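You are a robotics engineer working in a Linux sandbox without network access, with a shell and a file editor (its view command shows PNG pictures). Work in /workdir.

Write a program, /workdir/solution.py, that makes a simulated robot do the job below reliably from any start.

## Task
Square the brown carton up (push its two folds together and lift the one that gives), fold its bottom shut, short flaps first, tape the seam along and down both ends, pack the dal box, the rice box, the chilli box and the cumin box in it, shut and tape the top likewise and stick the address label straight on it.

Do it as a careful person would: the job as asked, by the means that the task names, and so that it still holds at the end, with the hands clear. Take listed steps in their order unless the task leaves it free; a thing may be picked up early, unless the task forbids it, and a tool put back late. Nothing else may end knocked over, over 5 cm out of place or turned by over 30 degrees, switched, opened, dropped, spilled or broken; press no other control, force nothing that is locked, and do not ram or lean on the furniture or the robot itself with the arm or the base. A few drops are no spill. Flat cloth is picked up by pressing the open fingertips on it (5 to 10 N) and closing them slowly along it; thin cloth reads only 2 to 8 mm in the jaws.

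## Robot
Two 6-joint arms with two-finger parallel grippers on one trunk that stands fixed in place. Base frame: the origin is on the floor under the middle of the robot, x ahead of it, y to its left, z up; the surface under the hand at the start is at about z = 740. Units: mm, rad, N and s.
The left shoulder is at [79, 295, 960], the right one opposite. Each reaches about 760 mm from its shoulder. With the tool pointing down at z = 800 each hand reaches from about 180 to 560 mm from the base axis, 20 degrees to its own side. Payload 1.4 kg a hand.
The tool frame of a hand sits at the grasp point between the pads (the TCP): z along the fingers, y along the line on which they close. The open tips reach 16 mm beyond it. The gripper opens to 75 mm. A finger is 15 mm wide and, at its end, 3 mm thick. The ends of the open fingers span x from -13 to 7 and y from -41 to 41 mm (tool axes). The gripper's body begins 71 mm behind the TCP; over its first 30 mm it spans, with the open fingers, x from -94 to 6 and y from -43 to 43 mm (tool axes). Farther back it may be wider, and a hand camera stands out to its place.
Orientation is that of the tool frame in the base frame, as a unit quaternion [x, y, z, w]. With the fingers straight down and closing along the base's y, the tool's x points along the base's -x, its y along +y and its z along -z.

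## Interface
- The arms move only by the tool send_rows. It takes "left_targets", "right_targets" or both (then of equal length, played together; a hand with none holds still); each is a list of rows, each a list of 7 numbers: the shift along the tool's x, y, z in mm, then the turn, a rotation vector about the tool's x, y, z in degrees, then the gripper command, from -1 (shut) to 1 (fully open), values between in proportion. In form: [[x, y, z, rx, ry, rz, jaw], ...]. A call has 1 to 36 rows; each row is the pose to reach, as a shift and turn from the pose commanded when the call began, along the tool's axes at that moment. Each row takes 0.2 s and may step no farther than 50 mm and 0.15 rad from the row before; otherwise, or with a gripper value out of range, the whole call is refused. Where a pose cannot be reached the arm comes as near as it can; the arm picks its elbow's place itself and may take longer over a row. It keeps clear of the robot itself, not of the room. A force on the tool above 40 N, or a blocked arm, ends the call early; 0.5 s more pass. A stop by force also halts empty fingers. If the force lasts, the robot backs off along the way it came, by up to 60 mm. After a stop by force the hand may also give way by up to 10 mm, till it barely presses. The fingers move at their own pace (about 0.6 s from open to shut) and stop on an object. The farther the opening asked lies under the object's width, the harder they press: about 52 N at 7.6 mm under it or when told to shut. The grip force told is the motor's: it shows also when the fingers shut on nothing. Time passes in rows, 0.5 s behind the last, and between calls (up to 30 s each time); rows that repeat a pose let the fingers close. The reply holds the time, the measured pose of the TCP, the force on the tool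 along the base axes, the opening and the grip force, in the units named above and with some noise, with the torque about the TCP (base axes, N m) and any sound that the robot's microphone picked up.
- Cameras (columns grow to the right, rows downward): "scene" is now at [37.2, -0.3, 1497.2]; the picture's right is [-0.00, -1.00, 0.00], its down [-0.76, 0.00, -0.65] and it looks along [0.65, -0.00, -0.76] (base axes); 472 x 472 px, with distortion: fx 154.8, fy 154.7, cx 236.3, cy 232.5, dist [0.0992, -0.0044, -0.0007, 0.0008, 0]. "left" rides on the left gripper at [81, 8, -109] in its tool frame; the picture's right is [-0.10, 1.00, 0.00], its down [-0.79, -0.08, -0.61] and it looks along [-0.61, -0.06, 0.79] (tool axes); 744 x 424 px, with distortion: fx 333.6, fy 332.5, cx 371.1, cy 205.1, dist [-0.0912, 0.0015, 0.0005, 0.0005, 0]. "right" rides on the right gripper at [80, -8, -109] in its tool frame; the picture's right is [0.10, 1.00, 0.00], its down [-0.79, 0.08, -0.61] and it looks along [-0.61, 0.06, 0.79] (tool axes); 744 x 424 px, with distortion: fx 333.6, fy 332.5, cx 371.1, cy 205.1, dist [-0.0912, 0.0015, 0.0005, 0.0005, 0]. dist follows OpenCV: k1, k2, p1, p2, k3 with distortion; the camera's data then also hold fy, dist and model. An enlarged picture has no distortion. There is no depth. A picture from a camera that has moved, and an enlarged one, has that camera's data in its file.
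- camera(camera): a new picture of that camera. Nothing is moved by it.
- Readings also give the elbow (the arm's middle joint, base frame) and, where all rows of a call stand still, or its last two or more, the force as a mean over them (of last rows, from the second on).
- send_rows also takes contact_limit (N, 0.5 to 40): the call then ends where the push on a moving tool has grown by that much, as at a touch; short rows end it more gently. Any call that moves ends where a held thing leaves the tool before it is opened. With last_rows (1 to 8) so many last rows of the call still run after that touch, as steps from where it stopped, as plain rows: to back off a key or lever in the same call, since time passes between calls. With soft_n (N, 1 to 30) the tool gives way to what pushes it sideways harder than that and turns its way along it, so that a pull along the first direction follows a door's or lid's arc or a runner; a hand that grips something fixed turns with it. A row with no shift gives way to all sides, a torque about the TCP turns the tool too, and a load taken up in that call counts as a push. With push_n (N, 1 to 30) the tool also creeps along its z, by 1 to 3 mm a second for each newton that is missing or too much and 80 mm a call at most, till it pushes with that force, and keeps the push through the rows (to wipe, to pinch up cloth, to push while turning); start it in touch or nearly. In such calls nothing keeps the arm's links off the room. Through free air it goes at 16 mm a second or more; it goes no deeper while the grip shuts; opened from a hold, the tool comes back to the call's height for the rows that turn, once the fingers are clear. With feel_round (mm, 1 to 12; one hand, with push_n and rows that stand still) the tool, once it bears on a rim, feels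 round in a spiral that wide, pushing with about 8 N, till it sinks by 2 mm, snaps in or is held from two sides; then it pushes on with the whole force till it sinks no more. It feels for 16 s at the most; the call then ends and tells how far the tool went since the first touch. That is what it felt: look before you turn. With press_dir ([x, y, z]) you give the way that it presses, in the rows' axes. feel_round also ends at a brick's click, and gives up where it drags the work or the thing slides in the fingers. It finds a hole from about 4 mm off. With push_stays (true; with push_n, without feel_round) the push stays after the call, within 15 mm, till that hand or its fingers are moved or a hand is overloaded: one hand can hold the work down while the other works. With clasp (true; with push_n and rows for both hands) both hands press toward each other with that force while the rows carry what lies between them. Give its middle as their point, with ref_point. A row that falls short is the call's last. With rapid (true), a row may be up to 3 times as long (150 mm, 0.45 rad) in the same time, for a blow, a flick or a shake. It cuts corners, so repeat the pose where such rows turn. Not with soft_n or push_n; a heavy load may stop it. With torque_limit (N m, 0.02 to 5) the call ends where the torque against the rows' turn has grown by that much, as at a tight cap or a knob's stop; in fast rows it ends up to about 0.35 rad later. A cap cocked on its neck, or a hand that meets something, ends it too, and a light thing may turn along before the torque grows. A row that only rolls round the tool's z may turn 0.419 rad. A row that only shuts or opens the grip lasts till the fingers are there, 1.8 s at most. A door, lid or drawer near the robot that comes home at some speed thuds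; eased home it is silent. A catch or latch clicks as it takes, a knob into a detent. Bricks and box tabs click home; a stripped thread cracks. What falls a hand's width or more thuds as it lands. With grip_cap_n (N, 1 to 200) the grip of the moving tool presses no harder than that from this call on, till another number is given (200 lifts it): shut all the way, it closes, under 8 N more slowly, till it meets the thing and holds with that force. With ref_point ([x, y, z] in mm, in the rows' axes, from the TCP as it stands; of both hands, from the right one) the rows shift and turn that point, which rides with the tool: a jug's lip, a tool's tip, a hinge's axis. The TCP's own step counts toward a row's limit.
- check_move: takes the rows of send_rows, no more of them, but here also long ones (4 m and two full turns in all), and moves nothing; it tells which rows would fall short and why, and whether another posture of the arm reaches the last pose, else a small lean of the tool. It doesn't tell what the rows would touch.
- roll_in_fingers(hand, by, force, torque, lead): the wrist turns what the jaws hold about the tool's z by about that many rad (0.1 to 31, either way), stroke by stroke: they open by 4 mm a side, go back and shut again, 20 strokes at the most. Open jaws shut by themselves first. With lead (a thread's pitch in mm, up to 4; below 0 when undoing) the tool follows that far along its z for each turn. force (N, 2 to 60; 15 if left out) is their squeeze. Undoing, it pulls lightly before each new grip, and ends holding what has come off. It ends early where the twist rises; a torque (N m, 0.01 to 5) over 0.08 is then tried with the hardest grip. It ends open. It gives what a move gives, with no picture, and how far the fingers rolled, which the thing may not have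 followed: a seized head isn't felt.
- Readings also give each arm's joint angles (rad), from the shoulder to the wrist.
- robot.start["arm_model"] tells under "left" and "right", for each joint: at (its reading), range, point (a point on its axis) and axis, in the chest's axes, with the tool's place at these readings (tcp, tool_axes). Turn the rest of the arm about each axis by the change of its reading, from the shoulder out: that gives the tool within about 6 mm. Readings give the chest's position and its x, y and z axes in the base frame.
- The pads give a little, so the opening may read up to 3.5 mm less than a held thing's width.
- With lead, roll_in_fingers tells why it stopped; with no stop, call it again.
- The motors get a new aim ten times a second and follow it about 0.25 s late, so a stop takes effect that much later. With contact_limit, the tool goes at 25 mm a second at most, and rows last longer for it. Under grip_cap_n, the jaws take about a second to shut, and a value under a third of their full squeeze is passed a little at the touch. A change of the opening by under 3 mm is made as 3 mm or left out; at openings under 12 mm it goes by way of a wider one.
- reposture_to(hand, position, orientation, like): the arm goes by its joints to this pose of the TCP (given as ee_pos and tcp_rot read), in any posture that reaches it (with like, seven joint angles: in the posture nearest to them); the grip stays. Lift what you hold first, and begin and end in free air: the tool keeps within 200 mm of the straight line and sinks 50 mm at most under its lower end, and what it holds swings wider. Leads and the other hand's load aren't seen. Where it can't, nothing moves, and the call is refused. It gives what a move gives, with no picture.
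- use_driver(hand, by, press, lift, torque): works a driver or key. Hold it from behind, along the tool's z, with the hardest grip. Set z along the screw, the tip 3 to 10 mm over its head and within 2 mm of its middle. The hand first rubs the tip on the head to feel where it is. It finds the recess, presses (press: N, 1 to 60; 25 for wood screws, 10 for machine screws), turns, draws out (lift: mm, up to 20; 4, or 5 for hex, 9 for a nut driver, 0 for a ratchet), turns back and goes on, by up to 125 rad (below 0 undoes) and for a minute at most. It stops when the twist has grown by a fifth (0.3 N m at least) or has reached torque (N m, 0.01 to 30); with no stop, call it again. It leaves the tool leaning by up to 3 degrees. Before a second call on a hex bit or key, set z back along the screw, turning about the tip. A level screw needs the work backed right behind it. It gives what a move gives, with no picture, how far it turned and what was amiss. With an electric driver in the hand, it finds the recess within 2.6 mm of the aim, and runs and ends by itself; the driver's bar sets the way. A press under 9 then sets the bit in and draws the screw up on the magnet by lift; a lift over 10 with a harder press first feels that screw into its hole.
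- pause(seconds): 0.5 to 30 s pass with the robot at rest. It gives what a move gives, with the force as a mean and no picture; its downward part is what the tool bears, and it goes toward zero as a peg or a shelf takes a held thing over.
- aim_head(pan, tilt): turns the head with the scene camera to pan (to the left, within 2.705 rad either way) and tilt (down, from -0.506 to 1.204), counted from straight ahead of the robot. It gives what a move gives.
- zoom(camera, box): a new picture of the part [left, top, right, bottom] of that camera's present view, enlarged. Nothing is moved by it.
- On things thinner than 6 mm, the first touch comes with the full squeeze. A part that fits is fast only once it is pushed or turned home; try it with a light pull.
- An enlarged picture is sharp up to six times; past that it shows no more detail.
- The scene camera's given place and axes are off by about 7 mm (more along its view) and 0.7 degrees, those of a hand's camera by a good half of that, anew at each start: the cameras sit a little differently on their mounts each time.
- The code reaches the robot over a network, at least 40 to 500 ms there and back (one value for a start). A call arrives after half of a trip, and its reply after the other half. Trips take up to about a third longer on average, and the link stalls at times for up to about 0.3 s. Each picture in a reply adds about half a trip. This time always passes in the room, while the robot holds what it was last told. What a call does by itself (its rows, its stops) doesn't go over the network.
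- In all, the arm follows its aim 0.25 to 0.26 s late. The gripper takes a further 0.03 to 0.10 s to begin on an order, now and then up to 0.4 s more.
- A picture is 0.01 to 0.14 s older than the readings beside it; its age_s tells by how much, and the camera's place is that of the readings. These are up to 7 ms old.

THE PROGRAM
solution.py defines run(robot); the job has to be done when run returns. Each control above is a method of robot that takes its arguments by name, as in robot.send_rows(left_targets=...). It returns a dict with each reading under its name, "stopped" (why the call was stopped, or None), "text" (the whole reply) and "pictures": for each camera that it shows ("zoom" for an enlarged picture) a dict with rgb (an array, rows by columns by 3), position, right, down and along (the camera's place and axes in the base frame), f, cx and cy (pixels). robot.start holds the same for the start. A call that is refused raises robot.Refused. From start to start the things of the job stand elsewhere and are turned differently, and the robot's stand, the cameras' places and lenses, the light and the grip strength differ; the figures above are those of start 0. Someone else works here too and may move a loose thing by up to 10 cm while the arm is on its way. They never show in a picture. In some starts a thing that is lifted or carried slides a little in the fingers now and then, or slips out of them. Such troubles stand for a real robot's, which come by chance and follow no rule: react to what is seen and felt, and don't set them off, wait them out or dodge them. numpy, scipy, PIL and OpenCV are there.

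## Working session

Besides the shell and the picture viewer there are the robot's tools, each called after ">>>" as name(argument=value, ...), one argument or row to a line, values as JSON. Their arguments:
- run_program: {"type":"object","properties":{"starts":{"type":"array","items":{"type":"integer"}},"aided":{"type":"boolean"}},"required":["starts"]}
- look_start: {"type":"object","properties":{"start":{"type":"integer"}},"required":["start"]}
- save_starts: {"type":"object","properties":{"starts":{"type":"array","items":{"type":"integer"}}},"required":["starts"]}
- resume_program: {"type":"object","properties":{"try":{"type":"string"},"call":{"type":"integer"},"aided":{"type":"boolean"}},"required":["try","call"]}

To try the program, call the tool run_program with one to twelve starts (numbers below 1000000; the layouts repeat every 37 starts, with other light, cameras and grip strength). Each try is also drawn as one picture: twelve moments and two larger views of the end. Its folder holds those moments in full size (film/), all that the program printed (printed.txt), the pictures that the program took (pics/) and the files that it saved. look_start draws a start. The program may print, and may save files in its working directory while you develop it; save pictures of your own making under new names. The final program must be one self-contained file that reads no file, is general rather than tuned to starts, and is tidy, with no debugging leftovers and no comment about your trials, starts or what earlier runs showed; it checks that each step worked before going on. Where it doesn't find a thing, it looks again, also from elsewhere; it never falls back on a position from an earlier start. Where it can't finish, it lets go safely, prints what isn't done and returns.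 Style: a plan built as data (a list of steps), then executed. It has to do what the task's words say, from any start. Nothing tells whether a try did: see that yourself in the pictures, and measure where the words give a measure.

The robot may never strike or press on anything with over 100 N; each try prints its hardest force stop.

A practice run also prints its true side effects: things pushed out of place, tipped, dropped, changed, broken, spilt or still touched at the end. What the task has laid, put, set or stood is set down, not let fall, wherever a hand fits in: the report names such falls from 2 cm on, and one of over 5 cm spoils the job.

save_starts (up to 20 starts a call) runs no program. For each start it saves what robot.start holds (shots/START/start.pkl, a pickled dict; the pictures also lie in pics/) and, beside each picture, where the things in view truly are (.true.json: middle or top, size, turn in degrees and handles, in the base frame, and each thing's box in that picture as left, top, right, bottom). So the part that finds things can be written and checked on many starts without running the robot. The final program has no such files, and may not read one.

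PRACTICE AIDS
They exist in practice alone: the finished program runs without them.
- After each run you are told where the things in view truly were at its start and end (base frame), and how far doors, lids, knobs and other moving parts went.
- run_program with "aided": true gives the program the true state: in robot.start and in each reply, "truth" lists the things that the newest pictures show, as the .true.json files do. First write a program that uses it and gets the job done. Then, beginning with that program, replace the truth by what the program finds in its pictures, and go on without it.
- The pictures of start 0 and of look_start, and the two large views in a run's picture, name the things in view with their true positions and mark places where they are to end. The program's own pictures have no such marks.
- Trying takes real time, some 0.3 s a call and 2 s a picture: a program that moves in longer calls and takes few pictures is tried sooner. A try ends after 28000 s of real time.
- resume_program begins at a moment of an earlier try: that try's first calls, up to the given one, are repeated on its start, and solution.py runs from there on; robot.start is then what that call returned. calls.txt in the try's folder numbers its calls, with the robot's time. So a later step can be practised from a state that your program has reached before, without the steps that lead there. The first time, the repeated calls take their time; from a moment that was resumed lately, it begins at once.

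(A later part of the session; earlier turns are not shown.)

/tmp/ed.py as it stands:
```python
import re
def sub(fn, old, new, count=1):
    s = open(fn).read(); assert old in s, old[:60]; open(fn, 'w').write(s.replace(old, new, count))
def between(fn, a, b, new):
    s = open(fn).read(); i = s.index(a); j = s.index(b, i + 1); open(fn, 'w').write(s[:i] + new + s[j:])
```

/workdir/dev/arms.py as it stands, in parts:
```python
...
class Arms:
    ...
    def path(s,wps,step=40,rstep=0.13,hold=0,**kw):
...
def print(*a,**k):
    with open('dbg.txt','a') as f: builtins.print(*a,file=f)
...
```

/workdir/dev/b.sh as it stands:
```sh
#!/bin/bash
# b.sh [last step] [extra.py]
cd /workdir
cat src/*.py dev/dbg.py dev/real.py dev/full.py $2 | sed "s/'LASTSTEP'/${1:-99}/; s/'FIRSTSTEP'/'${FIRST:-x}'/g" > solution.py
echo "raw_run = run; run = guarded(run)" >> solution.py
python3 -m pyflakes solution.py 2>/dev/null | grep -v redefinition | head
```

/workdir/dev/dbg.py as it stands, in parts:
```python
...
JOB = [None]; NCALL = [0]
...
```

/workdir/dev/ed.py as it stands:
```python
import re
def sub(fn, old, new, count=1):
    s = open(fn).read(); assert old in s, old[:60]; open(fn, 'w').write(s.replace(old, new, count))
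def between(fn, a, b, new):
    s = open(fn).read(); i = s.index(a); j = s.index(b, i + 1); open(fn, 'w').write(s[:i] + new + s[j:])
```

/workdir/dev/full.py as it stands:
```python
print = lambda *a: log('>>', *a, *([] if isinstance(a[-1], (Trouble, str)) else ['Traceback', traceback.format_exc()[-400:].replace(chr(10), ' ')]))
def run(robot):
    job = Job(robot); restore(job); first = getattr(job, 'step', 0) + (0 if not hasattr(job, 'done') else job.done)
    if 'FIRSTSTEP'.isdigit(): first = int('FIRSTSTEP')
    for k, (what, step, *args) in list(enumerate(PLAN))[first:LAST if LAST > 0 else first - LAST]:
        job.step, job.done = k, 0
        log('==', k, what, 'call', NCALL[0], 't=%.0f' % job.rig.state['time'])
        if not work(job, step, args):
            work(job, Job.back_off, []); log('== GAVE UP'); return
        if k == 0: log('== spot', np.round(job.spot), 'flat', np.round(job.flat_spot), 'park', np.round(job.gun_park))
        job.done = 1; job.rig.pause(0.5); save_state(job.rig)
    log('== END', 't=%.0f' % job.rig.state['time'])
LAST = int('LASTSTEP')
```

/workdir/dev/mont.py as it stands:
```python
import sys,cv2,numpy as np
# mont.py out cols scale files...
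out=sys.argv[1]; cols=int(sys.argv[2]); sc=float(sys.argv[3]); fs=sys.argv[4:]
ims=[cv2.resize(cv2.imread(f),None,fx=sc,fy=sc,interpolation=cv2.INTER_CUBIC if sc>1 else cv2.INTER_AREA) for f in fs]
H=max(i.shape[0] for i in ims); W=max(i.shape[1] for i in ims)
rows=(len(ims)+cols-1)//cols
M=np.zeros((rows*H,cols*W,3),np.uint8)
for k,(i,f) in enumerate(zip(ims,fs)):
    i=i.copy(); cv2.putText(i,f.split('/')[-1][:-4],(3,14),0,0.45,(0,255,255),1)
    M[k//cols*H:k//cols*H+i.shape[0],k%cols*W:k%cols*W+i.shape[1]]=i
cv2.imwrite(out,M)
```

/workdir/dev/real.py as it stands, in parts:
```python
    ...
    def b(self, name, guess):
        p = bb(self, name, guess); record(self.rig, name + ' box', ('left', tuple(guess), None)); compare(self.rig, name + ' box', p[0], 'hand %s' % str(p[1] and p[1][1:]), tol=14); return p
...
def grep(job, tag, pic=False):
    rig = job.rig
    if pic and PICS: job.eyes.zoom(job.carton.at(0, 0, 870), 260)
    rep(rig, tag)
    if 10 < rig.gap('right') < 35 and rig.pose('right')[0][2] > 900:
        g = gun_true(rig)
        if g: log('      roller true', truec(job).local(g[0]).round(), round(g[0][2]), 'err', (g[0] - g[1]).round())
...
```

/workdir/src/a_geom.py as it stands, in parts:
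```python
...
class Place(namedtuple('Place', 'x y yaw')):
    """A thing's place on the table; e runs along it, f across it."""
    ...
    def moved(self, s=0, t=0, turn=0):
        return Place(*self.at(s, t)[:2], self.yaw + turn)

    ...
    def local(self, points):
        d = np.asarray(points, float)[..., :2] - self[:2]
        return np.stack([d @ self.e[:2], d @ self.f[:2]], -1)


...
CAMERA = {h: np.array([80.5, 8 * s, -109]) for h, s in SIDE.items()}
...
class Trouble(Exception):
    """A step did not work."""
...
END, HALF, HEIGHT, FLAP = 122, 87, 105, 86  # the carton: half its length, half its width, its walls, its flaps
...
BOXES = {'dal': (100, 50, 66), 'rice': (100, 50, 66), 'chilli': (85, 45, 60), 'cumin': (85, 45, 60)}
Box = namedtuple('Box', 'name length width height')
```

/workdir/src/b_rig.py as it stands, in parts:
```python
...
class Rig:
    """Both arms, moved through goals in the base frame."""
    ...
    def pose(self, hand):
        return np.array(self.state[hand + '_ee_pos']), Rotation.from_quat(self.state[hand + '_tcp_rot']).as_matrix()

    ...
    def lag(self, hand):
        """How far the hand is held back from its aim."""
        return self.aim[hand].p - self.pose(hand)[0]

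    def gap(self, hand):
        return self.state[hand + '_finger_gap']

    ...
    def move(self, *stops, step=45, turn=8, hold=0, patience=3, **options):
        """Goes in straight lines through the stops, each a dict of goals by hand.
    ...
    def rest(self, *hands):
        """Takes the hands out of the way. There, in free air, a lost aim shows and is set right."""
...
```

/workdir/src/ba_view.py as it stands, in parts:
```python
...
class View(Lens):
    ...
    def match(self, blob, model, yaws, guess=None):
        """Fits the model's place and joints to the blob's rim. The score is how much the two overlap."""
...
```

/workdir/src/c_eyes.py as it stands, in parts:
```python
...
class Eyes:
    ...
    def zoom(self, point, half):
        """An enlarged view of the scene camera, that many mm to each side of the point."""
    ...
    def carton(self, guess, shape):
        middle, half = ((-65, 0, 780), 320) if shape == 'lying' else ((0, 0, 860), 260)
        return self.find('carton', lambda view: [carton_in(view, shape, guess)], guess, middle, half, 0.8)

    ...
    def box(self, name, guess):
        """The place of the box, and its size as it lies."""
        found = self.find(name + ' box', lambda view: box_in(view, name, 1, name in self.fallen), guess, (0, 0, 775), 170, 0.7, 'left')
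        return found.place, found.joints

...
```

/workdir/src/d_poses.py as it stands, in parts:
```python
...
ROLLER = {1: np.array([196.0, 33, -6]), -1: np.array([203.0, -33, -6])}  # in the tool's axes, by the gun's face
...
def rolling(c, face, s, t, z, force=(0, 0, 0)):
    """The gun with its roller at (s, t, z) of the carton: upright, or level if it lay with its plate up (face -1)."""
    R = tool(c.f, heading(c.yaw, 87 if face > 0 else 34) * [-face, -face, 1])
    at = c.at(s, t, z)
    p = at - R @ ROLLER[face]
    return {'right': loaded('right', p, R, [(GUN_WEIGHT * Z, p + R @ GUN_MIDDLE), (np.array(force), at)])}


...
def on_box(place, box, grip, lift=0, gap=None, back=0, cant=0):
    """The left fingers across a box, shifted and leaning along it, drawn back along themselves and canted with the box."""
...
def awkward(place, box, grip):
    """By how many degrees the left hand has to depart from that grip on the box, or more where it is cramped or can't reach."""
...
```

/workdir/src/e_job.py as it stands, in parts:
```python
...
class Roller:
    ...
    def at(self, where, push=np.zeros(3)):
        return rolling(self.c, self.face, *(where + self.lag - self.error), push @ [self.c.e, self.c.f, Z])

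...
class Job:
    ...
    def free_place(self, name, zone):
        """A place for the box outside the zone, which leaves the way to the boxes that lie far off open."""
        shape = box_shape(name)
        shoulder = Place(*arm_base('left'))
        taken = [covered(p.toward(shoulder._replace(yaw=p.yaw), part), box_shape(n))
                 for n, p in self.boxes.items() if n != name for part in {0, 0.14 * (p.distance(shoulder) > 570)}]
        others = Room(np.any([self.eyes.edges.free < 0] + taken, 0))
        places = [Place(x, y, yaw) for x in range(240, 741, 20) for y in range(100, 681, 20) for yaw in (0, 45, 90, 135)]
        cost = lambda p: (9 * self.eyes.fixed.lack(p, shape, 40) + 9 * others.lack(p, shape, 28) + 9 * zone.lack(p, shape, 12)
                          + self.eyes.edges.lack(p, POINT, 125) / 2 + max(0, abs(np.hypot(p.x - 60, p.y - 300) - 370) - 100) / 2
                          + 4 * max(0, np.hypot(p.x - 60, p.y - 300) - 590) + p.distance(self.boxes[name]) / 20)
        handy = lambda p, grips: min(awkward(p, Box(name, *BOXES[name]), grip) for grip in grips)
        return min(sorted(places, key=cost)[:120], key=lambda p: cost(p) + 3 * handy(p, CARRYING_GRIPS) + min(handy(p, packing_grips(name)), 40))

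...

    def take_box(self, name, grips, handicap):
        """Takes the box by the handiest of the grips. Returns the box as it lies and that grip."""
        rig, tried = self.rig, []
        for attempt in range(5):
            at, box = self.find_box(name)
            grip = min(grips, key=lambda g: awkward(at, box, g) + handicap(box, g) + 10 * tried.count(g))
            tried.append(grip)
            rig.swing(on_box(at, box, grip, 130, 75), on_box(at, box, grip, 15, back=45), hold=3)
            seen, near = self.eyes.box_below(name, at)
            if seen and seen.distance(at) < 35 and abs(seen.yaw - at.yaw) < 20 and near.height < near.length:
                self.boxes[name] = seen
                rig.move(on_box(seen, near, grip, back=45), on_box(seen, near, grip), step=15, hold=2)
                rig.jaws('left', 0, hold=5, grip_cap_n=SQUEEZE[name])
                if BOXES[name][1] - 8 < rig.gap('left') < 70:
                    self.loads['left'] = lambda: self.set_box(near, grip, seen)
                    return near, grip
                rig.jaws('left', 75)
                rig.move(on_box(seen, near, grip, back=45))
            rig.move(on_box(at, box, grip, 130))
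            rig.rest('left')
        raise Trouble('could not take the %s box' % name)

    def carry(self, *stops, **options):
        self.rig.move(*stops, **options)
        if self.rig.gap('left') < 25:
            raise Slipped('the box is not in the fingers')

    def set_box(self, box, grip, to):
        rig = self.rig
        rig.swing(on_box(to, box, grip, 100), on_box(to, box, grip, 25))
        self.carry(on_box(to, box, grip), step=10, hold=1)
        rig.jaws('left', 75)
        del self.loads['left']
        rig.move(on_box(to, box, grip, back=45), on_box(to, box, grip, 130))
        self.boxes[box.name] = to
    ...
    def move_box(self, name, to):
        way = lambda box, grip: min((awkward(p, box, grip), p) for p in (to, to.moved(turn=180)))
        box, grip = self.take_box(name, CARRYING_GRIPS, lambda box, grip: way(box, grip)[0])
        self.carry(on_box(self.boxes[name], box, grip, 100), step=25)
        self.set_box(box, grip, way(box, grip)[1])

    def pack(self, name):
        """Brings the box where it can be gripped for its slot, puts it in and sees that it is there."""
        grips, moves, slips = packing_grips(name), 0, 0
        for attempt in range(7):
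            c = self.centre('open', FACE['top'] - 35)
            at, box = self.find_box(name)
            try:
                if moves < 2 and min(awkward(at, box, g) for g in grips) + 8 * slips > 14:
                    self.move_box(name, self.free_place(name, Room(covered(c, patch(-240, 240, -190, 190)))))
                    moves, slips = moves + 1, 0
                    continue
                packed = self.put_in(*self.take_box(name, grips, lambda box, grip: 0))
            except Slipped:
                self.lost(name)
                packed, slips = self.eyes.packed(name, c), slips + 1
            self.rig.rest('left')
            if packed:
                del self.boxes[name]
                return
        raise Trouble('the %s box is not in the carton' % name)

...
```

```bash
cd /workdir && P=runs/127_start143/pics; python3 dev/mont.py v/a.png 3 0.6 $P/416_left.png $P/424_left.png $P/426_zoom.png $P/435_left.png $P/454_left.png $P/456_zoom.png; cat src/bc_models.py; grep -n "def box_in" -A22 src/c_eyes.py
```

```text
# ---------------------------------------------------------------- what the things look like

# parts(place, *joints) gives convex parts, of which the first few may show only faintly and the last few hide the others;
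# a joint has a usual value and a spread
Model = namedtuple('Model', 'parts joints faint hiding', defaults=[0, 0])


def block(place, s, t, z):
    return place.points(list(product(s, t, z)))


def upright(top):
    """The carton with the side to be shut at that height. Its joints are its near, far, left and right flap, its shear
    and, while it stands on its other flaps, how far the near one of those is bent in."""
    def parts(c, near, far, left, right, shear, foot=0):
        flap = lambda a: ((0, top), (FLAP * sin(a), top + FLAP * cos(a)))
        section = ((-HALF, top), (HALF, top), (HALF, TABLE), (FLAP * sin(max(foot, -2)) - HALF, TABLE), (-HALF, top - HEIGHT + 1))
        local = [[(s, t, z) for s in (-END, END) for t, z in section],
                 *[[(s, way * (HALF - d), z) for s in (3 - END, END - 3) for d, z in flap(a)] for way, a in ((-1, near), (1, far))],
                 *[[(way * (END - d), t, z) for t in (3 - HALF, HALF - 3) for d, z in flap(a)] for way, a in ((1, left), (-1, right))]]
        return [c.points(np.array(part) @ [X, [sin(shear), cos(shear), 0], Z]) for part in local]
    return parts


def lying(c, angle):
    """The carton on its long wall, with its short walls raised by the angle."""
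    angle = np.clip(angle, -5, 125)
    layers = ((0, 4), (0, 11), (-172 * cos(angle), 6 + 172 * sin(angle)))
    return [c.points([(s + shift, t, TABLE + z) for s in (-121, 121) for t in (-137, 137) for shift, z in layers])]


UP, AJAR, DOWN, LOOSE, RIGID = (0, 2), (55, 8), (89, 0.3), (0, 10), (0, 0.3)
LONG_FLAPS = ((DOWN, DOWN), (AJAR, DOWN), *product((AJAR, UP), repeat=2))
CARTON = {'lying': [Model(lying, [angle]) for angle in ((2, 0.3), (35, 10), (80, 10))],
          'stand': [Model(upright(FACE['bottom']), [UP, UP, UP, UP, (shear, 10)]) for shear in (0, -20, 20)],
          'bottom ajar': [Model(upright(FACE['bottom']), [UP, UP, *short, LOOSE]) for short in product((DOWN, UP), repeat=2)],
          'bottom': [Model(upright(FACE['bottom']), [*long, DOWN, DOWN, RIGID, (2, 5)]) for long in LONG_FLAPS],
          'open': [Model(upright(FACE['top']), [UP, UP, UP, UP, RIGID])],
          'top': [Model(upright(FACE['top']), [*long, DOWN, DOWN, RIGID]) for long in LONG_FLAPS]}
CARTON['top ajar'] = CARTON['open'] + [Model(upright(FACE['top']), [UP, UP, AJAR, AJAR, RIGID])] + CARTON['top']
BOX_COLOURS = {'dal': 'yellow', 'rice': 'blue', 'chilli': 'red', 'cumin': 'green'}


def cuboid(size, top, spread):
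    """A block, and its top face, which keeps its colour best. It may seem to lie higher or lower."""
    s, t = np.outer(size[:2], [-0.5, 0.5])
    return Model(lambda place, z: [block(place, s, t, (z - size[2], z)), block(place, s, t, (z,))], [(top, spread)], 1)


def handle(top, spread, length):
    return Model(lambda place, z, long: [block(place, (-long / 2, long / 2), (-10, 10), (z - 32, z))], [(top, spread), length])


def whole_gun(roll, pitch, hidden):
    """Roll of tape, handle, roller and, if it hides them, the plate. The gun is turned about its handle, which slopes by the pitch."""
    drum = lambda s, t, radius: [(s + radius * cos(a), t + radius * sin(a), z) for a in range(0, 360, 20) for z in (-24, 24)]
    plate = [[(s, t, -28) for s, t in ((24, 14), (24, -41), (124, -41), (200, 30), (194, 40))]] * hidden
    local = [np.array(part) @ (rot(Y, -pitch) @ rot(X, roll)).T
             for part in (drum(102, -27, 53), list(product((-95, 35), (-10, 10), (-16, 16))), drum(196, 33, 12), *plate)]
    rise = TABLE + 3 * abs(cos(roll)) - np.vstack(local)[:, 2].min()
    return Model(lambda place: [place.points(part + rise * Z) for part in local], [], hiding=len(plate))


GUN = [(lie[0], whole_gun(*lie)) for lie in ((180, 3, True), (90, 20, False), (90, 20, True), (-90, 7, False), (-90, 7, True))]
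HANDLE_TOP, LABEL_TOP = 785, 815
HANDLE_LENGTH = {1: (125, 2), -1: (95, 5)}  # as it shows with the hub up (face 1) and with the plate up
HANDLE_GRIP = {1: 95, -1: 88}  # from its free end
30:def box_in(view, name, spread, fallen):
31-    """The box as it stands. One that has fallen may also lie on its side or stand on its end."""
32-    length, width, height = BOXES[name]
33-    sizes = [(length, width, height)] + [(length, height, width), (height, width, length)] * fallen
34-    for blob, size in product(view.blobs(view.mask(BOX_COLOURS[name]), 14), sizes):
35-        m = view.match(hull(blob), cuboid(size, TABLE + size[2], spread), ANY_YAW)
36-        yield m._replace(score=m.score - 0.03 * (size != sizes[0]), joints=Box(name, *size))
37-
38-
39-def handles_in(view, model):
40-    return [view.match(blob, model, ANY_YAW) for blob in view.blobs(view.mask('red'), 4)]
41-
42-
43-def guns_in(view):
44-    """Handles with a roll of tape ahead. The joint of each is how far the gun is turned about its handle."""
45-    for blob in view.blobs(view.mask('red'), 4):
46-        m = best(view.match(blob, handle(HANDLE_TOP, 1, length), ANY_YAW) for length in ((115, 15), (65, 10)))
47-        for end in (m.place.moved(turn=turn).moved(-m.joints[1] / 2) for turn in (0, 180) if m.score > 0.45):
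48-            if share(view, 'orange', end, (140, 260), (-80, 80), 780).mean() < 0.07:
49-                continue
50-            if share(view, 'red', end, (182, 212), (-42, -12), 797).mean() > 0.6:
51-                yield m._replace(place=end.moved(HANDLE_GRIP[1]), joints=0)
52-                continue
```

View /workdir/v/a.png

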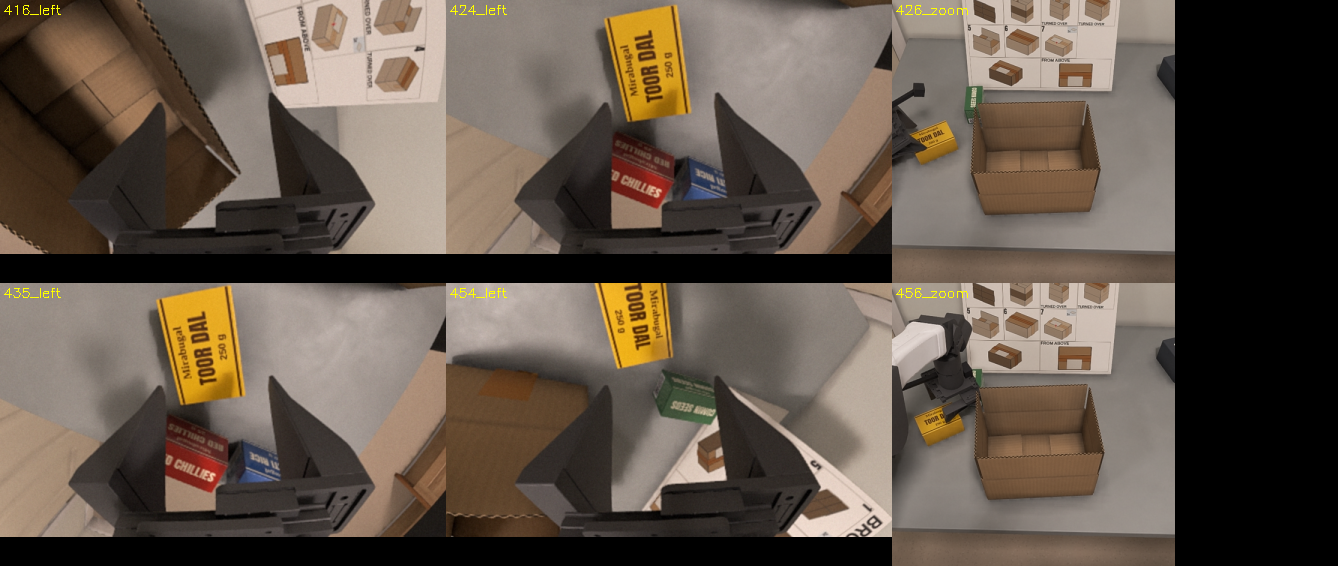

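```bash
cd /workdir && sed -n 113,124p runs/127_start168/dbg.txt | cut -c1-200;  python3 dev/pz.py 127_start168 1040 1050 1060 1065 1070 1105 1115 1125; cat dev/pz.py
```

```text
in t=998 l tip[414 103 787] e[ 3 -2  0] F[ 2 -2  1] g49 i:([455,61,748],91,None)
== 15 pack the chilli box call 380 t=1011
clasped t=1023 l tip[452 186 815] e[13 22  0] F[-1 10  0] g0 | r tip[445 -59 817] e[  5 -17   0] F[ 1 -9 -2] g50 i:([450,53,748],88,None)
rolled t=1026 l tip[438 189 815] e[16 16 -8] F[ 0  8 -3] g0 | r tip[450 -52 825] e[  2 -20   1] F[-1 -8 -1] g50 i:([446,54,753],93,None)
down t=1028 l tip[438 189 815] e[16 17  5] F[0 8 3] g0 | r tip[448 -53 816] e[  1 -21   7] F[ -1 -11   1] g50 i:([445,56,749],92,None)
   ?eye chilli box None hand (85, 45, 60) [211. 155. 102.] err [ -1. -11.   5.]
clasped t=1087 l tip[485 200 822] e[19 27  7] F[ 2 11  2] g0 | r tip[452 -44 815] e[  4 -16  -5] F[ -1 -10   0] g50 i:([467,69,748],82,None)
rolled t=1091 l tip[442 193 821] e[19 20 -2] F[ 1 10  0] g0 | r tip[447 -50 821] e[  0 -18  -3] F[ 0 -8 -2] g50 i:([444,57,752],91,None)
down t=1092 l tip[441 193 820] e[19 20 11] F[1 9 7] g0 | r tip[449 -51 817] e[  3 -19   7] F[ 0 -9  1] g50 i:([445,58,751],91,None)
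   ?eye chilli box None hand (85, 45, 60) [295. 326.  24.] err [-50.  -4.   7.]
   ?eye chilli box None hand (85, 45, 60) [305. 342. -67.] err [-36. -16. -84.]
   ?eye chilli box None hand (85, 45, 60) [294. 326.  24.] err [-51.  -4.   7.]
205 205 ['runs/127_start168/pics/444_zoom.png', 'runs/127_start168/pics/449_left.png', 'runs/127_start168/pics/449_left.png', 'runs/127_start168/pics/449_left.png', 'runs/127_start168/pics/458_zoom.png', 'runs/127_start168/pics/469_zoom.png', 'runs/127_start168/pics/476_zoom.png', 'runs/127_start168/pics/481_zoom.png']
# pz.py RUN_startN t1 t2 .. : zoom/hand pictures nearest those times -> v/a.png
import sys,glob,subprocess,re
d='runs/'+sys.argv[1]
calls=[l.split() for l in open(d+'/calls.txt') if re.match(r'\d+ ',l)]
ts=[float(c[1]) for c in calls if c[3] in('zoom','camera')]
fs=sorted(glob.glob(d+'/pics/*.png'),key=lambda f:int(f.split('/')[-1].split('_')[0]))
fs=fs[len(fs)-len(ts):]
out=[fs[min(range(len(ts)),key=lambda i:abs(ts[i]-float(t)))] for t in sys.argv[2:]]
print(len(ts),len(fs),out)
subprocess.run(['python3','dev/mont.py','v/a.png',str(len(out)),'0.75',*out])
```

```bash
cd /workdir && P=runs/127_start168/pics; ls $P | grep png | sed -n '/^4[4-9]/p' | tr '\n' ' '; python3 dev/mont.py v/a.png 3 0.6 $P/446_zoom.png $P/449_left.png $P/458_zoom.png $P/470_zoom.png $P/471_zoom.png $P/47[2-4]_left.png;  grep -n "def find" -A28 src/c_eyes.py | head -50
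```

```text
444_zoom.png 445_zoom.png 446_zoom.png 449_left.png 458_zoom.png 468_zoom.png 469_zoom.png 470_zoom.png 473_left.png 476_zoom.png 478_left.png 481_zoom.png 483_left.png 486_zoom.png 488_left.png 491_zoom.png 493_left.png 496_zoom.png 497_zoom.png 498_zoom.png 115:    def find(self, what, finder, guess, middle, half, least, hand=None, beyond=25):
116-        """Looks where the thing was, and then everywhere. A thing found elsewhere gets a closer look."""
117-        on_table = lambda view: best(m for m in finder(view) if m.score > least and not self.edges.lack(m.place, POINT, -beyond))
118-        closer = lambda place: on_table(self.zoom(place.at(*middle), half))
119-        found = closer(guess) if guess else NO_MATCH
120-        if found.score and found.place.distance(guess) < 60:
121-            return found
122-        if not found.score:
123-            found = next(filter(lambda m: m.score, (best(map(on_table, views)) for views in self.searches(middle[2], hand))), None)
124-        if found is None:
125-            raise Trouble('cannot find the ' + what)
126-        return next(m for m in (closer(found.place), found) if m.score)
127-
128-    def map_table(self):
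129-        view = View(self.wide, self.fix)
130-        top, fixed, grey = table_map(view)
131-        self.edges, self.fixed, self.grey = Room(~top), Room(fixed), view.grey + grey
132-
133-    def calibrate(self):
134-        """Finds how the scene camera sits on the head: the flat carton has to lie in one place however the head is turned."""
135-        self.turn_head()
136-        self.map_table()
137-        for attempt in range(3):
138-            c, views = self.carton(None, 'lying').place, []
139-            for pan, tilt in ((1.1, 1.2), (0, 0.55), (-1.1, 1.2), (0, 0.95)):
140-                self.turn_head(pan, tilt)
141-                views.append(self.zoom(c.at(-85, 0, TABLE), 290))
142-            fix, agreement = camera_seat(views, c)
143-            log('   agreement', round(agreement, 2))[ WARN:0@0.070] global loadsave.cpp:275 findDecoder imread_('runs/127_start168/pics/471_zoom.png'): can't open/read file: check file path/integrity
Traceback (most recent call last):
  File "/workdir/dev/mont.py", line 4, in <module>
    ims=[cv2.resize(cv2.imread(f),None,fx=sc,fy=sc,interpolation=cv2.INTER_CUBIC if sc>1 else cv2.INTER_AREA) for f in fs]
         ~~~~~~~~~~^^^^^^^^^^^^^^^^^^^^^^^^^^^^^^^^^^^^^^^^^^^^^^^^^^^^^^^^^^^^^^^^^^^^^^^^^^^^^^^^^^^^^^^^^^
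cv2.error: OpenCV(4.12.0) /io/opencv/modules/imgproc/src/resize.cpp:4208: error: (-215:Assertion failed) !ssize.empty() in function 'resize'
```

```bash
cd /workdir && P=runs/127_start168/pics; python3 dev/mont.py v/a.png 3 0.6 $P/446_zoom.png $P/449_left.png $P/458_zoom.png $P/470_zoom.png $P/473_left.png $P/478_left.png; sed -n 392,412p runs/127_start168/calls.txt | tr '\n' ';'
```

```text
392 1040.6 s zoom;393 1045.5 s zoom;394 1053.6 s send_rows;395 1054.0 s camera;396 1056.8 s send_rows;397 1060.6 s send_rows;398 1062.5 s send_rows;399 1067.0 s send_rows;400 1068.8 s send_rows;401 1070.8 s send_rows;402 1072.3 s send_rows;403 1076.3 s send_rows;404 1076.7 s zoom;405 1083.0 s send_rows;406 1084.3 s send_rows;407 1087.1 s send_rows;408 1089.2 s send_rows;409 1090.6 s send_rows;410 1092.3 s send_rows;411 1094.8 s send_rows;412 1096.6 s send_rows;
```

View /workdir/v/a.png

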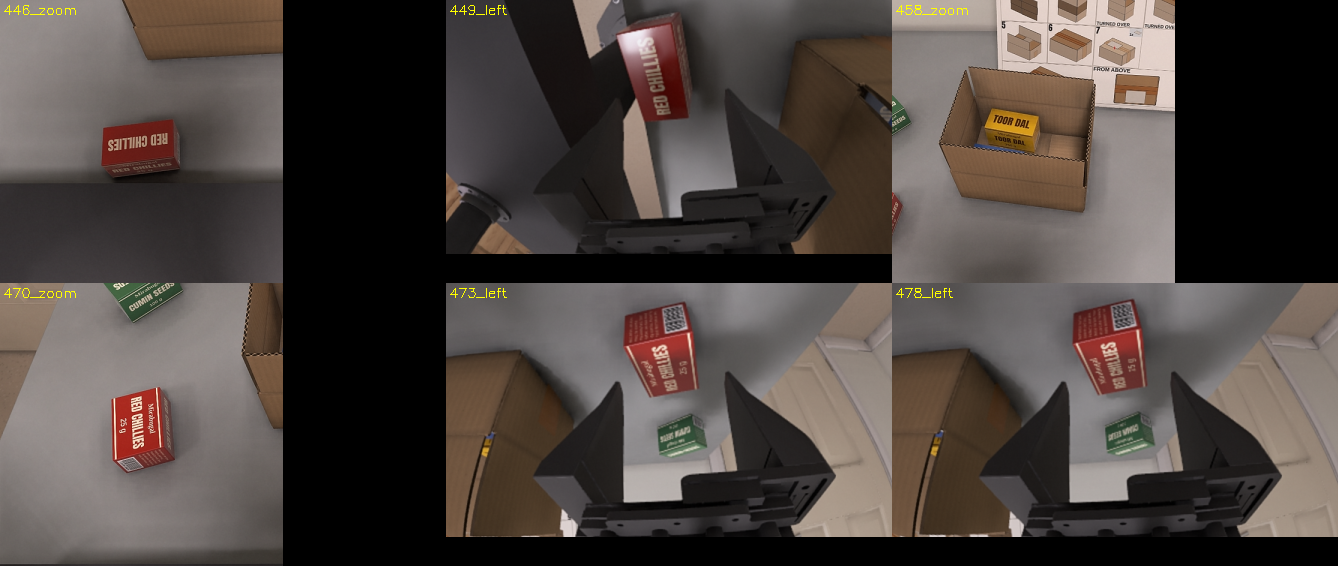

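```bash
cd /workdir && cat > /tmp/e2.py <<'EOF'
exec(open('dev/ed.py').read())
f='src/e_job.py'
sub(f, """            grip = min(grips, key=lambda g: awkward(at, box, g) + handicap(box, g) + 10 * tried.count(g))
""", """            grip = min(grips, key=lambda g: self.hindrance(at, box, g) + handicap(box, g) + 10 * tried.count(g))
""")
sub(f, """                rig.move(on_box(seen, near, grip, back=45), on_box(seen, near, grip), step=15, hold=2)
""", """                self.straddle(seen, near, grip)
""")
sub(f, """            rig.move(on_box(at, box, grip, 130))
            rig.rest('left')
        raise Trouble('could not take the %s box' % name)
""", """            rig.move(on_box(at, box, grip, 130))
            rig.rest('left')
            self.eyes.fallen.add(name)
        raise Trouble('could not take the %s box' % name)

    def straddle(self, at, box, grip):
        \"\"\"Lowers the open fingers past the box. One that lies on its side leaves them little room, so they feel their way.\"\"\"
        rig = self.rig
        for aside in (0, 6, -6, 12, -12):
            on = lambda back: on_box(at.moved(t=aside), box, grip, back=back)
            rig.move(on(45), on(10), step=15, hold=2)
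            grep(self, 'straddle %d' % aside) if box.width > 55 else 0
            if box.width < 55 or rig.lag('left') @ rig.pose('left')[1][:, 2] < 10:
                return rig.move(on(0), hold=2)
            rig.move(on(45))
""")
sub(f, """    def take_box(self, name, grips, handicap):
""", """    def hindrance(self, at, box, grip):
        \"\"\"How awkward the grip is, and how close it brings the hand's camera or body to the carton once that stands.\"\"\"
        p, R, _ = on_box(at, box, grip)['left']
        room = [max(np.abs(self.carton.local(p + R @ part)) - [END, HALF]) for part in (CAMERA['left'], HAND_BACK)]
        return awkward(at, box, grip) + bool(self.creased) * max(0, 50 - min(room))

    def take_box(self, name, grips, handicap):
""")
sub(f, "min(awkward(p, Box(name, *BOXES[name]), grip) for grip in grips)", "min(self.hindrance(p, Box(name, *BOXES[name]), grip) for grip in grips)")
sub(f, "min((awkward(p, box, grip), p) for p", "min((self.hindrance(p, box, grip), p) for p")
sub(f, "min(awkward(at, box, g) for g in grips) + 8", "min(self.hindrance(at, box, g) for g in grips) + 8")
EOF
python3 /tmp/e2.py; grep -n "^CAMERA\|^FINGERTIP\|^WRIST_TO" src/*.py; sed -n 76,126p runs/127_start135/dbg.txt | cut -c1-230
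```

```text
src/a_geom.py:92:WRIST_TO_TCP = np.array([44.0, 0, 166.5])
src/a_geom.py:93:FINGERTIP = np.array([-3.0, 0, 16])
src/a_geom.py:94:CAMERA = {h: np.array([80.5, 8 * s, -109]) for h, s in SIDE.items()}
   feel 1 -9
   feel 1 -7
   feel 1 -6
   feel 1 -6
side t=708 l tip[431  74 922] e[ 47 -33  87] F[ 0 -1 20] g70 | r tip[ 534 -165 1053] e[  4 -16 -44] F[ 4  1 -3] g22 i:([411,10,919],88,None) ftf:-6.6
      roller true [-29. 117.] 901 err [17. -6. -6.]
  ## 716 heard: rip
   feel 0 33
  ## 725 heard: snap, rip
   feel 0 40
  ## 727 heard: rip
  ## 728 heard: rip
   feel 0 49
  ## 732 heard: rip
  ## 737 heard: rip
   feel 0 65
  ## 739 heard: rip
   feel 0 64
>> Trouble: the roller does not meet the carton where it should
  ## 751 heard: snap
  !! resync left [-10.  -3.   9.]
clasped t=791 l tip[430 136 854] e[17 22 -8] F[ 0 10 -2] g0 | r tip[ 423 -107  857] e[ 16 -19  -5] F[ 0 -9  0] g50 i:([428,10,922],89,None) lw:87.8
rolled t=794 l tip[447 134 858] e[ 14  22 -13] F[-1  8 -3] g0 | r tip[ 449 -108  864] e[ 18 -22  -7] F[ 0 -9 -1] g50 i:([450,9,927],91,None) lw:87.8
down t=796 l tip[450 134 854] e[17 22 -2] F[-2 10  2] g0 | r tip[ 451 -108  855] e[ 21 -22   0] F[  0 -11   2] g50 i:([451,8,921],91,None) lw:87.8
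held t=823 l tip[445  67 923] e[ 50 -37  92] F[ 0  0 20] g70 i:([452,8,921],90,None)
   moved tape gun [ 300. -500.   32.] [ 279. -476.  388.]
   ?eye tape gun None 0.80 180 [ 291. -493.   31.] err [-9. -2. -0.]
   feel 2 -5
touch t=887 l tip[443  67 923] e[ 51 -36  92] F[ 1  0 20] g70 | r tip[ 474 -185 1090] e[ -1   0 -13] F[0 0 0] g22 i:([452,8,921],90,None)
      roller true [-48.  -9.] 941 err [-8. -4. -3.]
   feel 1 -11
   feel 1 -8
   feel 1 -6
   feel 1 -6
side t=900 l tip[443  67 922] e[ 51 -36  91] F[ 0  0 19] g70 | r tip[ 565 -164 1053] e[  5 -16 -45] F[ 3  0 -3] g22 i:([429,7,920],90,None) btf:13.9
      roller true [-29. 117.] 901 err [10. -5. -5.]
  ## 909 heard: rip
   feel 0 35
  ## 916 heard: snap, rip
   feel 0 40
  ## 920 heard: rip
   feel 0 47
  ## 925 heard: rip
  ## 930 heard: rip
   feel 0 61
  ## 932 heard: rip
  ## 936 heard: rip
   feel 0 71
>> Trouble: the roller does not meet the carton where it should
  ## 938 heard: rip
  ## 943 heard: snap
```

```bash
cd /workdir && sed -i 's/^FINGERTIP = np.array(\[-3.0, 0, 16\])/FINGERTIP, HAND_BACK = np.array([-3.0, 0, 16]), np.array([-85.0, 0, -85])/' src/a_geom.py; sed -n 60,76p runs/127_start135/dbg.txt | cut -c1-230;  sed -n 127,150p runs/127_start135/dbg.txt | cut -c1-230; python3 dev/pz.py 127_start135 690 708 739 900 936
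```

```text
lag [-1.  1.  1.] t=528 l tip[366 100 907] e[ -9   9 -18] F[-2  3  0] g0 | r tip[537 -75 907] e[ 22 -19   2] F[ 1 -3 -1] g0 i:([422,-12,921],-45,None) lw:87.8 lbf:92.2
   moved carton [450.  14. 135.] [429. -14. 136.]
lag [-2.  1.  2.] t=546 l tip[391  76 908] e[ -8  10 -17] F[-2  3  1] g0 | r tip[511 -51 907] e[ 21 -18   1] F[ 1 -3  0] g0 i:([412,-25,921],43,None)
lag [ 1.  0. -1.] t=547 l tip[386  74 907] e[-10   9 -19] F[-3  3  0] g0 | r tip[512 -47 907] e[ 22 -17   2] F[ 2 -4 -1] g0 i:([412,-25,921],45,None)
   moved carton [450.  14. 225.] [415. -25. 226.]
lag [-1.  0.  2.] t=564 l tip[456 137 904] e[10 15 -8] F[2 4 0] g0 | r tip[ 445 -109  906] e[  2 -14  -7] F[-1 -4  0] g0 i:([436,10,921],88,None) lw:87.8
== 9 hold the flaps of the bottom down call 238 t=573
held t=588 l tip[431  71 924] e[ 47 -35  89] F[ 0 -1 21] g70 i:([435,9,921],88,None)
== 10 tape the other end and half of the bottom call 242 t=590
  ## 617 heard: thud stopped in row 9 (right hand): the held thing left the too
bare [-110  110] t=624 l tip[432  68 931] e[ 0  3 -4] F[0 0 0] g70 i:([435,9,921],88,None)
   moved tape gun [ 302. -504.   32.] [ 494. -564.  115.]
   feel 2 -4
touch t=693 l tip[430  74 923] e[ 46 -33  88] F[ 0  0 21] g70 | r tip[ 452 -184 1090] e[  0   0 -12] F[0 0 0] g22 i:([435,9,921],88,None)
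      roller true [-45.  -4.] 942 err [-5. -2. -3.]
   feel 1 -12
   feel 1 -9
held t=983 l tip[435  68 924] e[ 49 -36  91] F[ 1  0 20] g70 i:([442,7,921],90,None)
   feel 2 -5
touch t=1016 l tip[434  68 924] e[ 50 -36  91] F[ 0 -1 20] g70 | r tip[ 463 -187 1090] e[ -1  -1 -13] F[-1 -1  0] g22 i:([442,7,921],90,None)
      roller true [-47. -10.] 941 err [-8. -2. -3.]
   feel 1 -10
   feel 1 -7
   feel 1 -5
side t=1027 l tip[435  68 922] e[ 50 -36  90] F[ 0  1 18] g70 | r tip[ 563 -163 1052] e[  5 -16 -45] F[ 4 -1 -5] g22 i:([424,7,920],90,None) btf:12.9
      roller true [-28. 118.] 900 err [ 6. -6. -6.]
  ## 1036 heard: rip
  ## 1038 heard: rip
   feel 0 1
feel t=1039 l tip[433  63 924] e[ 49 -35  89] F[ 0 -1 19] g70 | r tip[ 442 -275 1045] e[  3 -22 -38] F[-1 -4 -3] g22 i:([435,7,921],90,None) btf:6.2
      roller true [-132.   -9.] 900 err [ 6. -4. -3.]
  ## 1042 heard: snap
  ## 1048 heard: rip
top t=1051 l tip[432  63 924] e[ 49 -35  89] F[ 0  0 20] g70 | r tip[ 444 -124 1086] e[ 8  7 55] F[0 0 2] g22 i:([435,7,921],90,None) btf:6.2
      roller true [18. -6.] 941 err [ 7. -1.  0.]
  ## 1056 heard: rip, rip, rip
mid t=1057 l tip[432  63 924] e[ 49 -35  89] F[ 1  0 20] g70 | r tip[ 445 -255 1083] e[ 5  8 38] F[-1  0  4] g22 i:([436,7,921],90,None) btf:5.9
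      roller true [-108.  -13.] 941 err [4. 3. 2.]
  ## 1065 heard: rip
wall t=1065 l tip[432  63 924] e[ 49 -35  89] F[-1 -1 20] g70 | r tip[ 445 -276 1055] e[  4 -26 -42] F[-1 -6 -5] g22 i:([436,7,921],90,None) btf:5.8
      roller true [-132.   -7.] 912 err [ 6. -4. -3.]
217 217 ['runs/127_start135/pics/326_zoom.png', 'runs/127_start135/pics/326_zoom.png', 'runs/127_start135/pics/370_zoom.png', 'runs/127_start135/pics/408_zoom.png', 'runs/127_start135/pics/450_zoom.png']
```

View /workdir/v/a.png

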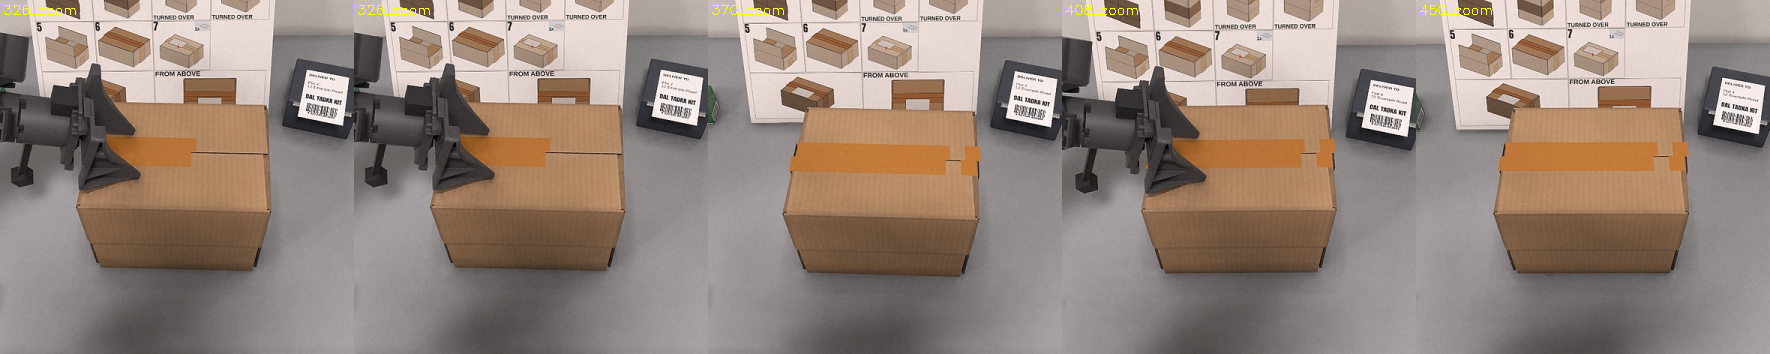

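```bash
cd /workdir && cat > /tmp/st.py <<'EOF'
import re,glob,collections
rows=[]
for f in sorted(glob.glob('runs/12[47]_start*/dbg.txt')+glob.glob('runs/11[5-8]_start*/dbg.txt')):
    L=open(f).read().splitlines(); seq=[]; step=None; c0=None
    for i,l in enumerate(L):
        m=re.match(r'== (\d+)',l)
        if m: step=int(m.group(1))
        if l.startswith('touch'):
            seq=[]; m=re.search(r'i:\(\[(-?\d+),(-?\d+)',l); c0=m and int(m.group(1))
        m=re.match(r'   feel 1 (-?\d+)',l)
        if m: seq.append(int(m.group(1)))
        if l.startswith('side'):
            m=re.search(r'i:\(\[(-?\d+),(-?\d+)',l); c1=m and int(m.group(1))
            rz=float(re.search(r'r tip\[\s*-?\d+\s+-?\d+\s+(\d+)',l).group(1))
            t=None
            for k in L[i:i+25]:
                pass
            j=next((j for j in range(i,min(len(L),i+25)) if L[j].startswith('feel t')),None)
            if j and 'roller true' in L[j+1]: t=float(re.findall(r'-?\d+',L[j+1])[1])
            rows.append((f.split('/')[1],step,seq,(c1-c0) if c0 and c1 else None,t))
print(len(rows))
for n in range(1,6):
    r=[x for x in rows if len(x[2])==n]
    print(n,len(r))
    if n>=2:
        for x in r[:26]: print('   ',*x)
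import numpy as np
print('single', np.percentile([x[4] for x in rows if len(x[2])==1 and x[4] is not None],[5,50,95]))
EOF
python3 /tmp/st.py; cat > /tmp/c.py <<'EOF'
import sys; sys.path.insert(0,'dev')
exec(open('src/a_geom.py').read()); exec(open('src/d_poses.py').read())
c=Place(440,10,90)
for face in (1,-1):
  for z in (900,815):
    a=rolling(c,face,-25,116,z)['right']; b=rolling(c,face,-25,116,z,-3*c.f)['right']
    print(face,z,((b.p+b.R@ROLLER[face])-(a.p+a.R@ROLLER[face])).round())
EOF
python3 /tmp/c.py
```

```text
185
1 29
2 131
    115_start112 7 [-8, -4] -8 -9.0
    115_start112 10 [-8, -4] -8 -12.0
    115_start112 22 [-12, -2] 0 4.0
    115_start53 7 [-8, -5] -3 -3.0
    115_start53 10 [-10, -5] -1 -6.0
    115_start53 10 [-10, -5] -6 -4.0
    115_start53 19 [-11, -6] 0 -3.0
    115_start53 22 [-10, -5] 0 -1.0
    115_start55 7 [-8, -5] -5 -6.0
    115_start58 7 [-7, -2] -4 1.0
    115_start58 19 [-14, 0] 0 14.0
    115_start63 7 [-8, 0] -1 1.0
    115_start63 10 [-8, -3] -6 -8.0
    115_start66 7 [-9, -4] -4 -3.0
    115_start66 19 [-8, -4] 0 -3.0
    115_start66 22 [-15, -5] 0 -3.0
    115_start69 10 [-7, -3] -6 -7.0
    118_start100 7 [-14, -4] -4 -9.0
    118_start100 10 [-11, -4] -5 -4.0
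    118_start100 22 [-10, -1] 0 0.0
    118_start101 10 [-13, -5] -6 -4.0
    118_start101 19 [-12, -1] 0 0.0
    118_start101 22 [-13, -1] 0 -1.0
    118_start122 7 [-11, -3] -2 -4.0
    118_start122 10 [-12, -5] -4 -3.0
    118_start122 19 [-12, -2] 0 -3.0
3 14
    115_start55 10 [-19, -7, -3] -15 -12.0
    115_start58 22 [-13, -8, -4] 0 12.0
    118_start100 19 [-19, -7, 0] 0 -3.0
    118_start101 7 [-15, -7, -4] -12 -8.0
    118_start82 10 [-15, -7, -4] -5 -6.0
    118_start84 7 [-13, -9, -5] -4 -5.0
    118_start84 19 [-16, -7, -1] 0 -1.0
    124_start139 7 [-17, -9, -4] -7 -9.0
    124_start139 22 [-13, -8, -5] 0 3.0
    124_start143 10 [-11, -7, -5] -14 -8.0
    124_start143 22 [-15, -6, -3] 0 3.0
    127_start135 10 [-10, -7, -5] -18 -9.0
    127_start57 10 [-15, -6, -4] -7 -8.0
    127_start57 19 [-15, -6, -3] 0 -0.0
4 9
    115_start55 10 [-17, -12, -9, -6] -16 -8.0
    115_start55 10 [-17, -13, -9, -5] -16 -8.0
    115_start55 22 [-18, -10, -7, -5] 0 6.0
    115_start58 10 [-21, -14, -9, -3] -33 9.0
    115_start66 10 [-17, -13, -11, -6] -16 -4.0
    115_start66 10 [-17, -11, -7, -4] -16 -7.0
    115_start66 19 [-15, -11, -8, -4] 0 -12.0
    127_start135 10 [-11, -8, -6, -6] -23 None
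    127_start135 22 [-13, -8, -6, -3] 0 8.0
5 2
    115_start55 19 [-14, -12, -8, -7, -5] 0 13.0
    127_start135 10 [-12, -9, -7, -6, -6] -24 None
single [-11.2  -5.    1.2]
1 900 [-15.  -3. -19.]
1 815 [-17.  -4. -21.]
-1 900 [-23.  11. -22.]
-1 815 [-25.  11. -24.]
```

```bash
cd /workdir && cat dev/dbg.py | cut -c1-220 | head -70; sed -n 262,300p runs/127_start135/calls.txt | tr '\n' ';'
```

```text
# ======== development hooks
import os, pickle, glob, builtins, traceback
np.set_printoptions(suppress=True, linewidth=200)
def log(*a):
    with open('dbg.txt', 'a') as f: builtins.print(*a, file=f)
def T(rig, name):
    for t in rig.state.get('truth', []):
        if t['name'] == name: return t
def cstate(rig):
    o = {}
    for t in rig.state.get('truth', []):
        n = t['name']
        if n.startswith('brown'):
            n = ''.join(w[0] for w in n.split()[2:]) or 'C'
            o[n] = t['now'] if 'now' in t else (t.get('centre', t.get('top')), t.get('yaw'), t.get('tilt'))
    return ' '.join('%s:%s' % (k, str(o[k]).replace('.0', '').replace(' ', '')) for k in (('i',) if 'i' in o else ('C',)) + ('lw','lbf','rbf','fbf','bbf','ltf','rtf','ftf','btf') if k in o and (k in 'iC' or min(abs(o[k])
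def rep(rig, tag='', hands=HANDS):
    o = []
    for h in hands:
        p, R = rig.pose(h)
        if np.linalg.norm(p - REST[h].p) < 30: continue
        o.append('%s tip%s e%s F%s g%.0f' % (h[0], rig.tip(h).round().astype(int), (p - rig.aim[h].p).round().astype(int), np.round(rig.state[h + '_contact_force']).astype(int), rig.gap(h)))
    log('%s t=%.0f' % (tag, rig.state['time']), ' | '.join(o), cstate(rig))
_send, _call = Rig.send, Rig.call
def send(self, rows, options):
    for h in rows[0]:
        ms = [solve(h, *r[h][:2]) for r in rows]; k = int(np.argmin([m[1] for m in ms]))
        if ms[k][1] < 0.3: log('  !! reach', h, k, len(rows), rows[k][h].p.round(), ms[k][0].round(), round(ms[k][1], 1), [f.name + ':%d' % f.lineno for f in traceback.extract_stack()[-5:-2]])
    try: return _send(self, rows, options)
    finally: save_state(self)
def call(self, name, **a):
    if name == 'reposture_to': log('  !! resync', a['hand'], (self.pose(a['hand'])[0] - REST[a['hand']].p).round())
    r = _call(self, name, **a); NCALL[0] += 1
    extra = [l for l in r['text'].split('\n') if l and not l.startswith(('time','left_','right_','chest','head pan','left joints','right joints','stops so far'))]
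    if name in ('send_rows', 'pause') and (extra or r['stopped']): log('  ##', round(r['time']), ' '.join(extra)[:330 if 'reach' in r['text'] or 'meet' in r['text'] else 70])
    return r
Rig.send, Rig.call = send, call
JOB = [None]; NCALL = [0]
def key(s): return np.r_[s['left_ee_pos'], s['right_ee_pos']]
def save_state(rig):
    d = {k: v for k, v in vars(JOB[0]).items() if k not in ('rig', 'eyes', 'loads')}; E = JOB[0].eyes
    if JOB[0].spot is not None and not os.path.exists('rooms.pkl'): pickle.dump((E.edges.free, E.fixed.free, E.wide), open('rooms.pkl', 'wb'))
    e = {k: v for k, v in vars(E).items() if k not in ('rig', 'edges', 'fixed', 'wide') and not k.startswith('_')}
    with open('state2.pkl', 'ab') as f: pickle.dump((rig.state['time'], key(rig.state), pack(rig.aim), pack(d), pack(e)), f)
def pack(v):
    if isinstance(v, (Place, Goal, Box)): return ('@', type(v).__name__, tuple(v))
    if isinstance(v, dict): return {k: pack(x) for k, x in v.items()}
    if isinstance(v, list): return [pack(x) for x in v]
    return v
def unpack(v):
    if isinstance(v, tuple) and len(v) == 3 and isinstance(v[0], str) and v[0] == '@': return globals()[v[1]](*v[2])
    if isinstance(v, dict): return {k: unpack(x) for k, x in v.items()}
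    if isinstance(v, list): return [unpack(x) for x in v]
    return v
def states(fn):
    with open(fn, 'rb') as f:
        while True:
            try: yield pickle.load(f)
            except EOFError: return
HOME = None
def restore(job):
    JOB[0] = job; s = job.rig.state; best = None
    if s['time'] == 0: return
    mine = '*_start' + (re.findall(r'start(\d+)', os.getcwd()) or ['*'])[0]; cands = []; log('cwd', os.getcwd())
    for fn in glob.glob('/workdir/runs/%s/state2.pkl' % mine):
        cands += [(abs(s['time'] - e[0]) / 30 + np.abs(e[1] - key(s)).max() + 5 * (not e[3].get('done')) + 99 * (np.abs(np.subtract(e[3]['gun_home'][2][:2], HOME)).max() > 25 if HOME and e[3].get('gun_home') else 0), fn,
    if cands: _, src, best = min(cands, key=lambda c: c[0])
    if best:
        job.rig.aim = unpack(best[2]); vars(job).update(unpack(best[3])); vars(job.eyes).update(unpack(best[4]))
        E = job.eyes; E.edges, E.fixed = Room.__new__(Room), Room.__new__(Room); E.edges.free, E.fixed.free, E.wide = pickle.load(open(src.replace('state2', 'rooms'), 'rb'))
262 635.8 s send_rows;263 636.1 s camera;264 638.4 s send_rows;265 638.6 s camera;266 641.1 s send_rows;267 643.1 s send_rows;268 644.8 s send_rows;269 646.2 s send_rows;270 649.6 s send_rows;271 651.8 s send_rows;272 654.6 s send_rows;273 656.3 s send_rows;274 660.3 s send_rows;275 660.6 s zoom;276 667.0 s send_rows;277 667.3 s camera;278 669.6 s send_rows;279 669.9 s camera;280 672.4 s send_rows;281 674.4 s send_rows;282 676.0 s send_rows;283 676.3 s zoom;284 681.8 s send_rows;285 688.2 s send_rows;286 691.0 s send_rows;287 693.4 s send_rows;288 696.6 s send_rows;289 699.0 s send_rows;290 700.6 s send_rows;291 702.0 s send_rows;292 703.4 s send_rows;293 704.9 s send_rows;294 706.3 s send_rows;295 707.5 s send_rows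;296 711.3 s send_rows;297 712.9 s send_rows;298 713.9 s send_rows;299 716.3 s send_rows;300 717.9 s send_rows;
```

```bash
cd /workdir && grep -n "roller true" -B14 -A3 dev/real.py | cut -c1-240
```

```text
37-    t = T(rig, 'red tape gun')
38-    if t is None or 'handles' not in t: return None
39-    p, R = rig.pose('right'); F = JOB[0].eyes.gun_face; u0, w0 = R[:, 0], -F * R[:, 2]; G0 = np.column_stack([u0, np.cross(u0, w0), w0]); c = np.array(t['centre'], float)
40-    def f(x):
41-        G = Rotation.from_rotvec(x).as_matrix() @ G0
42-        return np.r_[G @ [-93.5, 17, 0] - (t['handles'][0] - c), 1.5 * (np.degrees(np.arccos(G[2, 2])) - t['tilt']), (G[:2, 0] @ [-sin(t['yaw']), cos(t['yaw'])]) * 90, x * 2]
43-    G = Rotation.from_rotvec(least_squares(f, np.zeros(3)).x).as_matrix() @ G0
44-    return c + G @ [141, 50, 0], p + R @ ROLLER[F]
45-def grep(job, tag, pic=False):
46-    rig = job.rig
47-    if pic and PICS: job.eyes.zoom(job.carton.at(0, 0, 870), 260)
48-    rep(rig, tag)
49-    if 10 < rig.gap('right') < 35 and rig.pose('right')[0][2] > 900:
50-        g = gun_true(rig)
51:        if g: log('      roller true', truec(job).local(g[0]).round(), round(g[0][2]), 'err', (g[0] - g[1]).round())
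52-def truec(job): return truth_place(job.rig, 'carton', job.carton.yaw) or job.carton
53-PICS = True
54-
```

```bash
cd /workdir && cat > /tmp/x.py <<'EOF'
_mv = Rig.move
def mv(self, *a, **k):
    r = _mv(self, *a, **k)
    if 10 < self.gap('right') < 35 and self.state['time'] < 740 and self.state['time'] > 695:
        JOB[0].eyes.zoom(JOB[0].carton.at(-80, 0, 900), 260); grep(JOB[0], 'mv')
    return r
Rig.move = mv
EOF
dev/b.sh -1 /tmp/x.py
```

```text
(no output)
```

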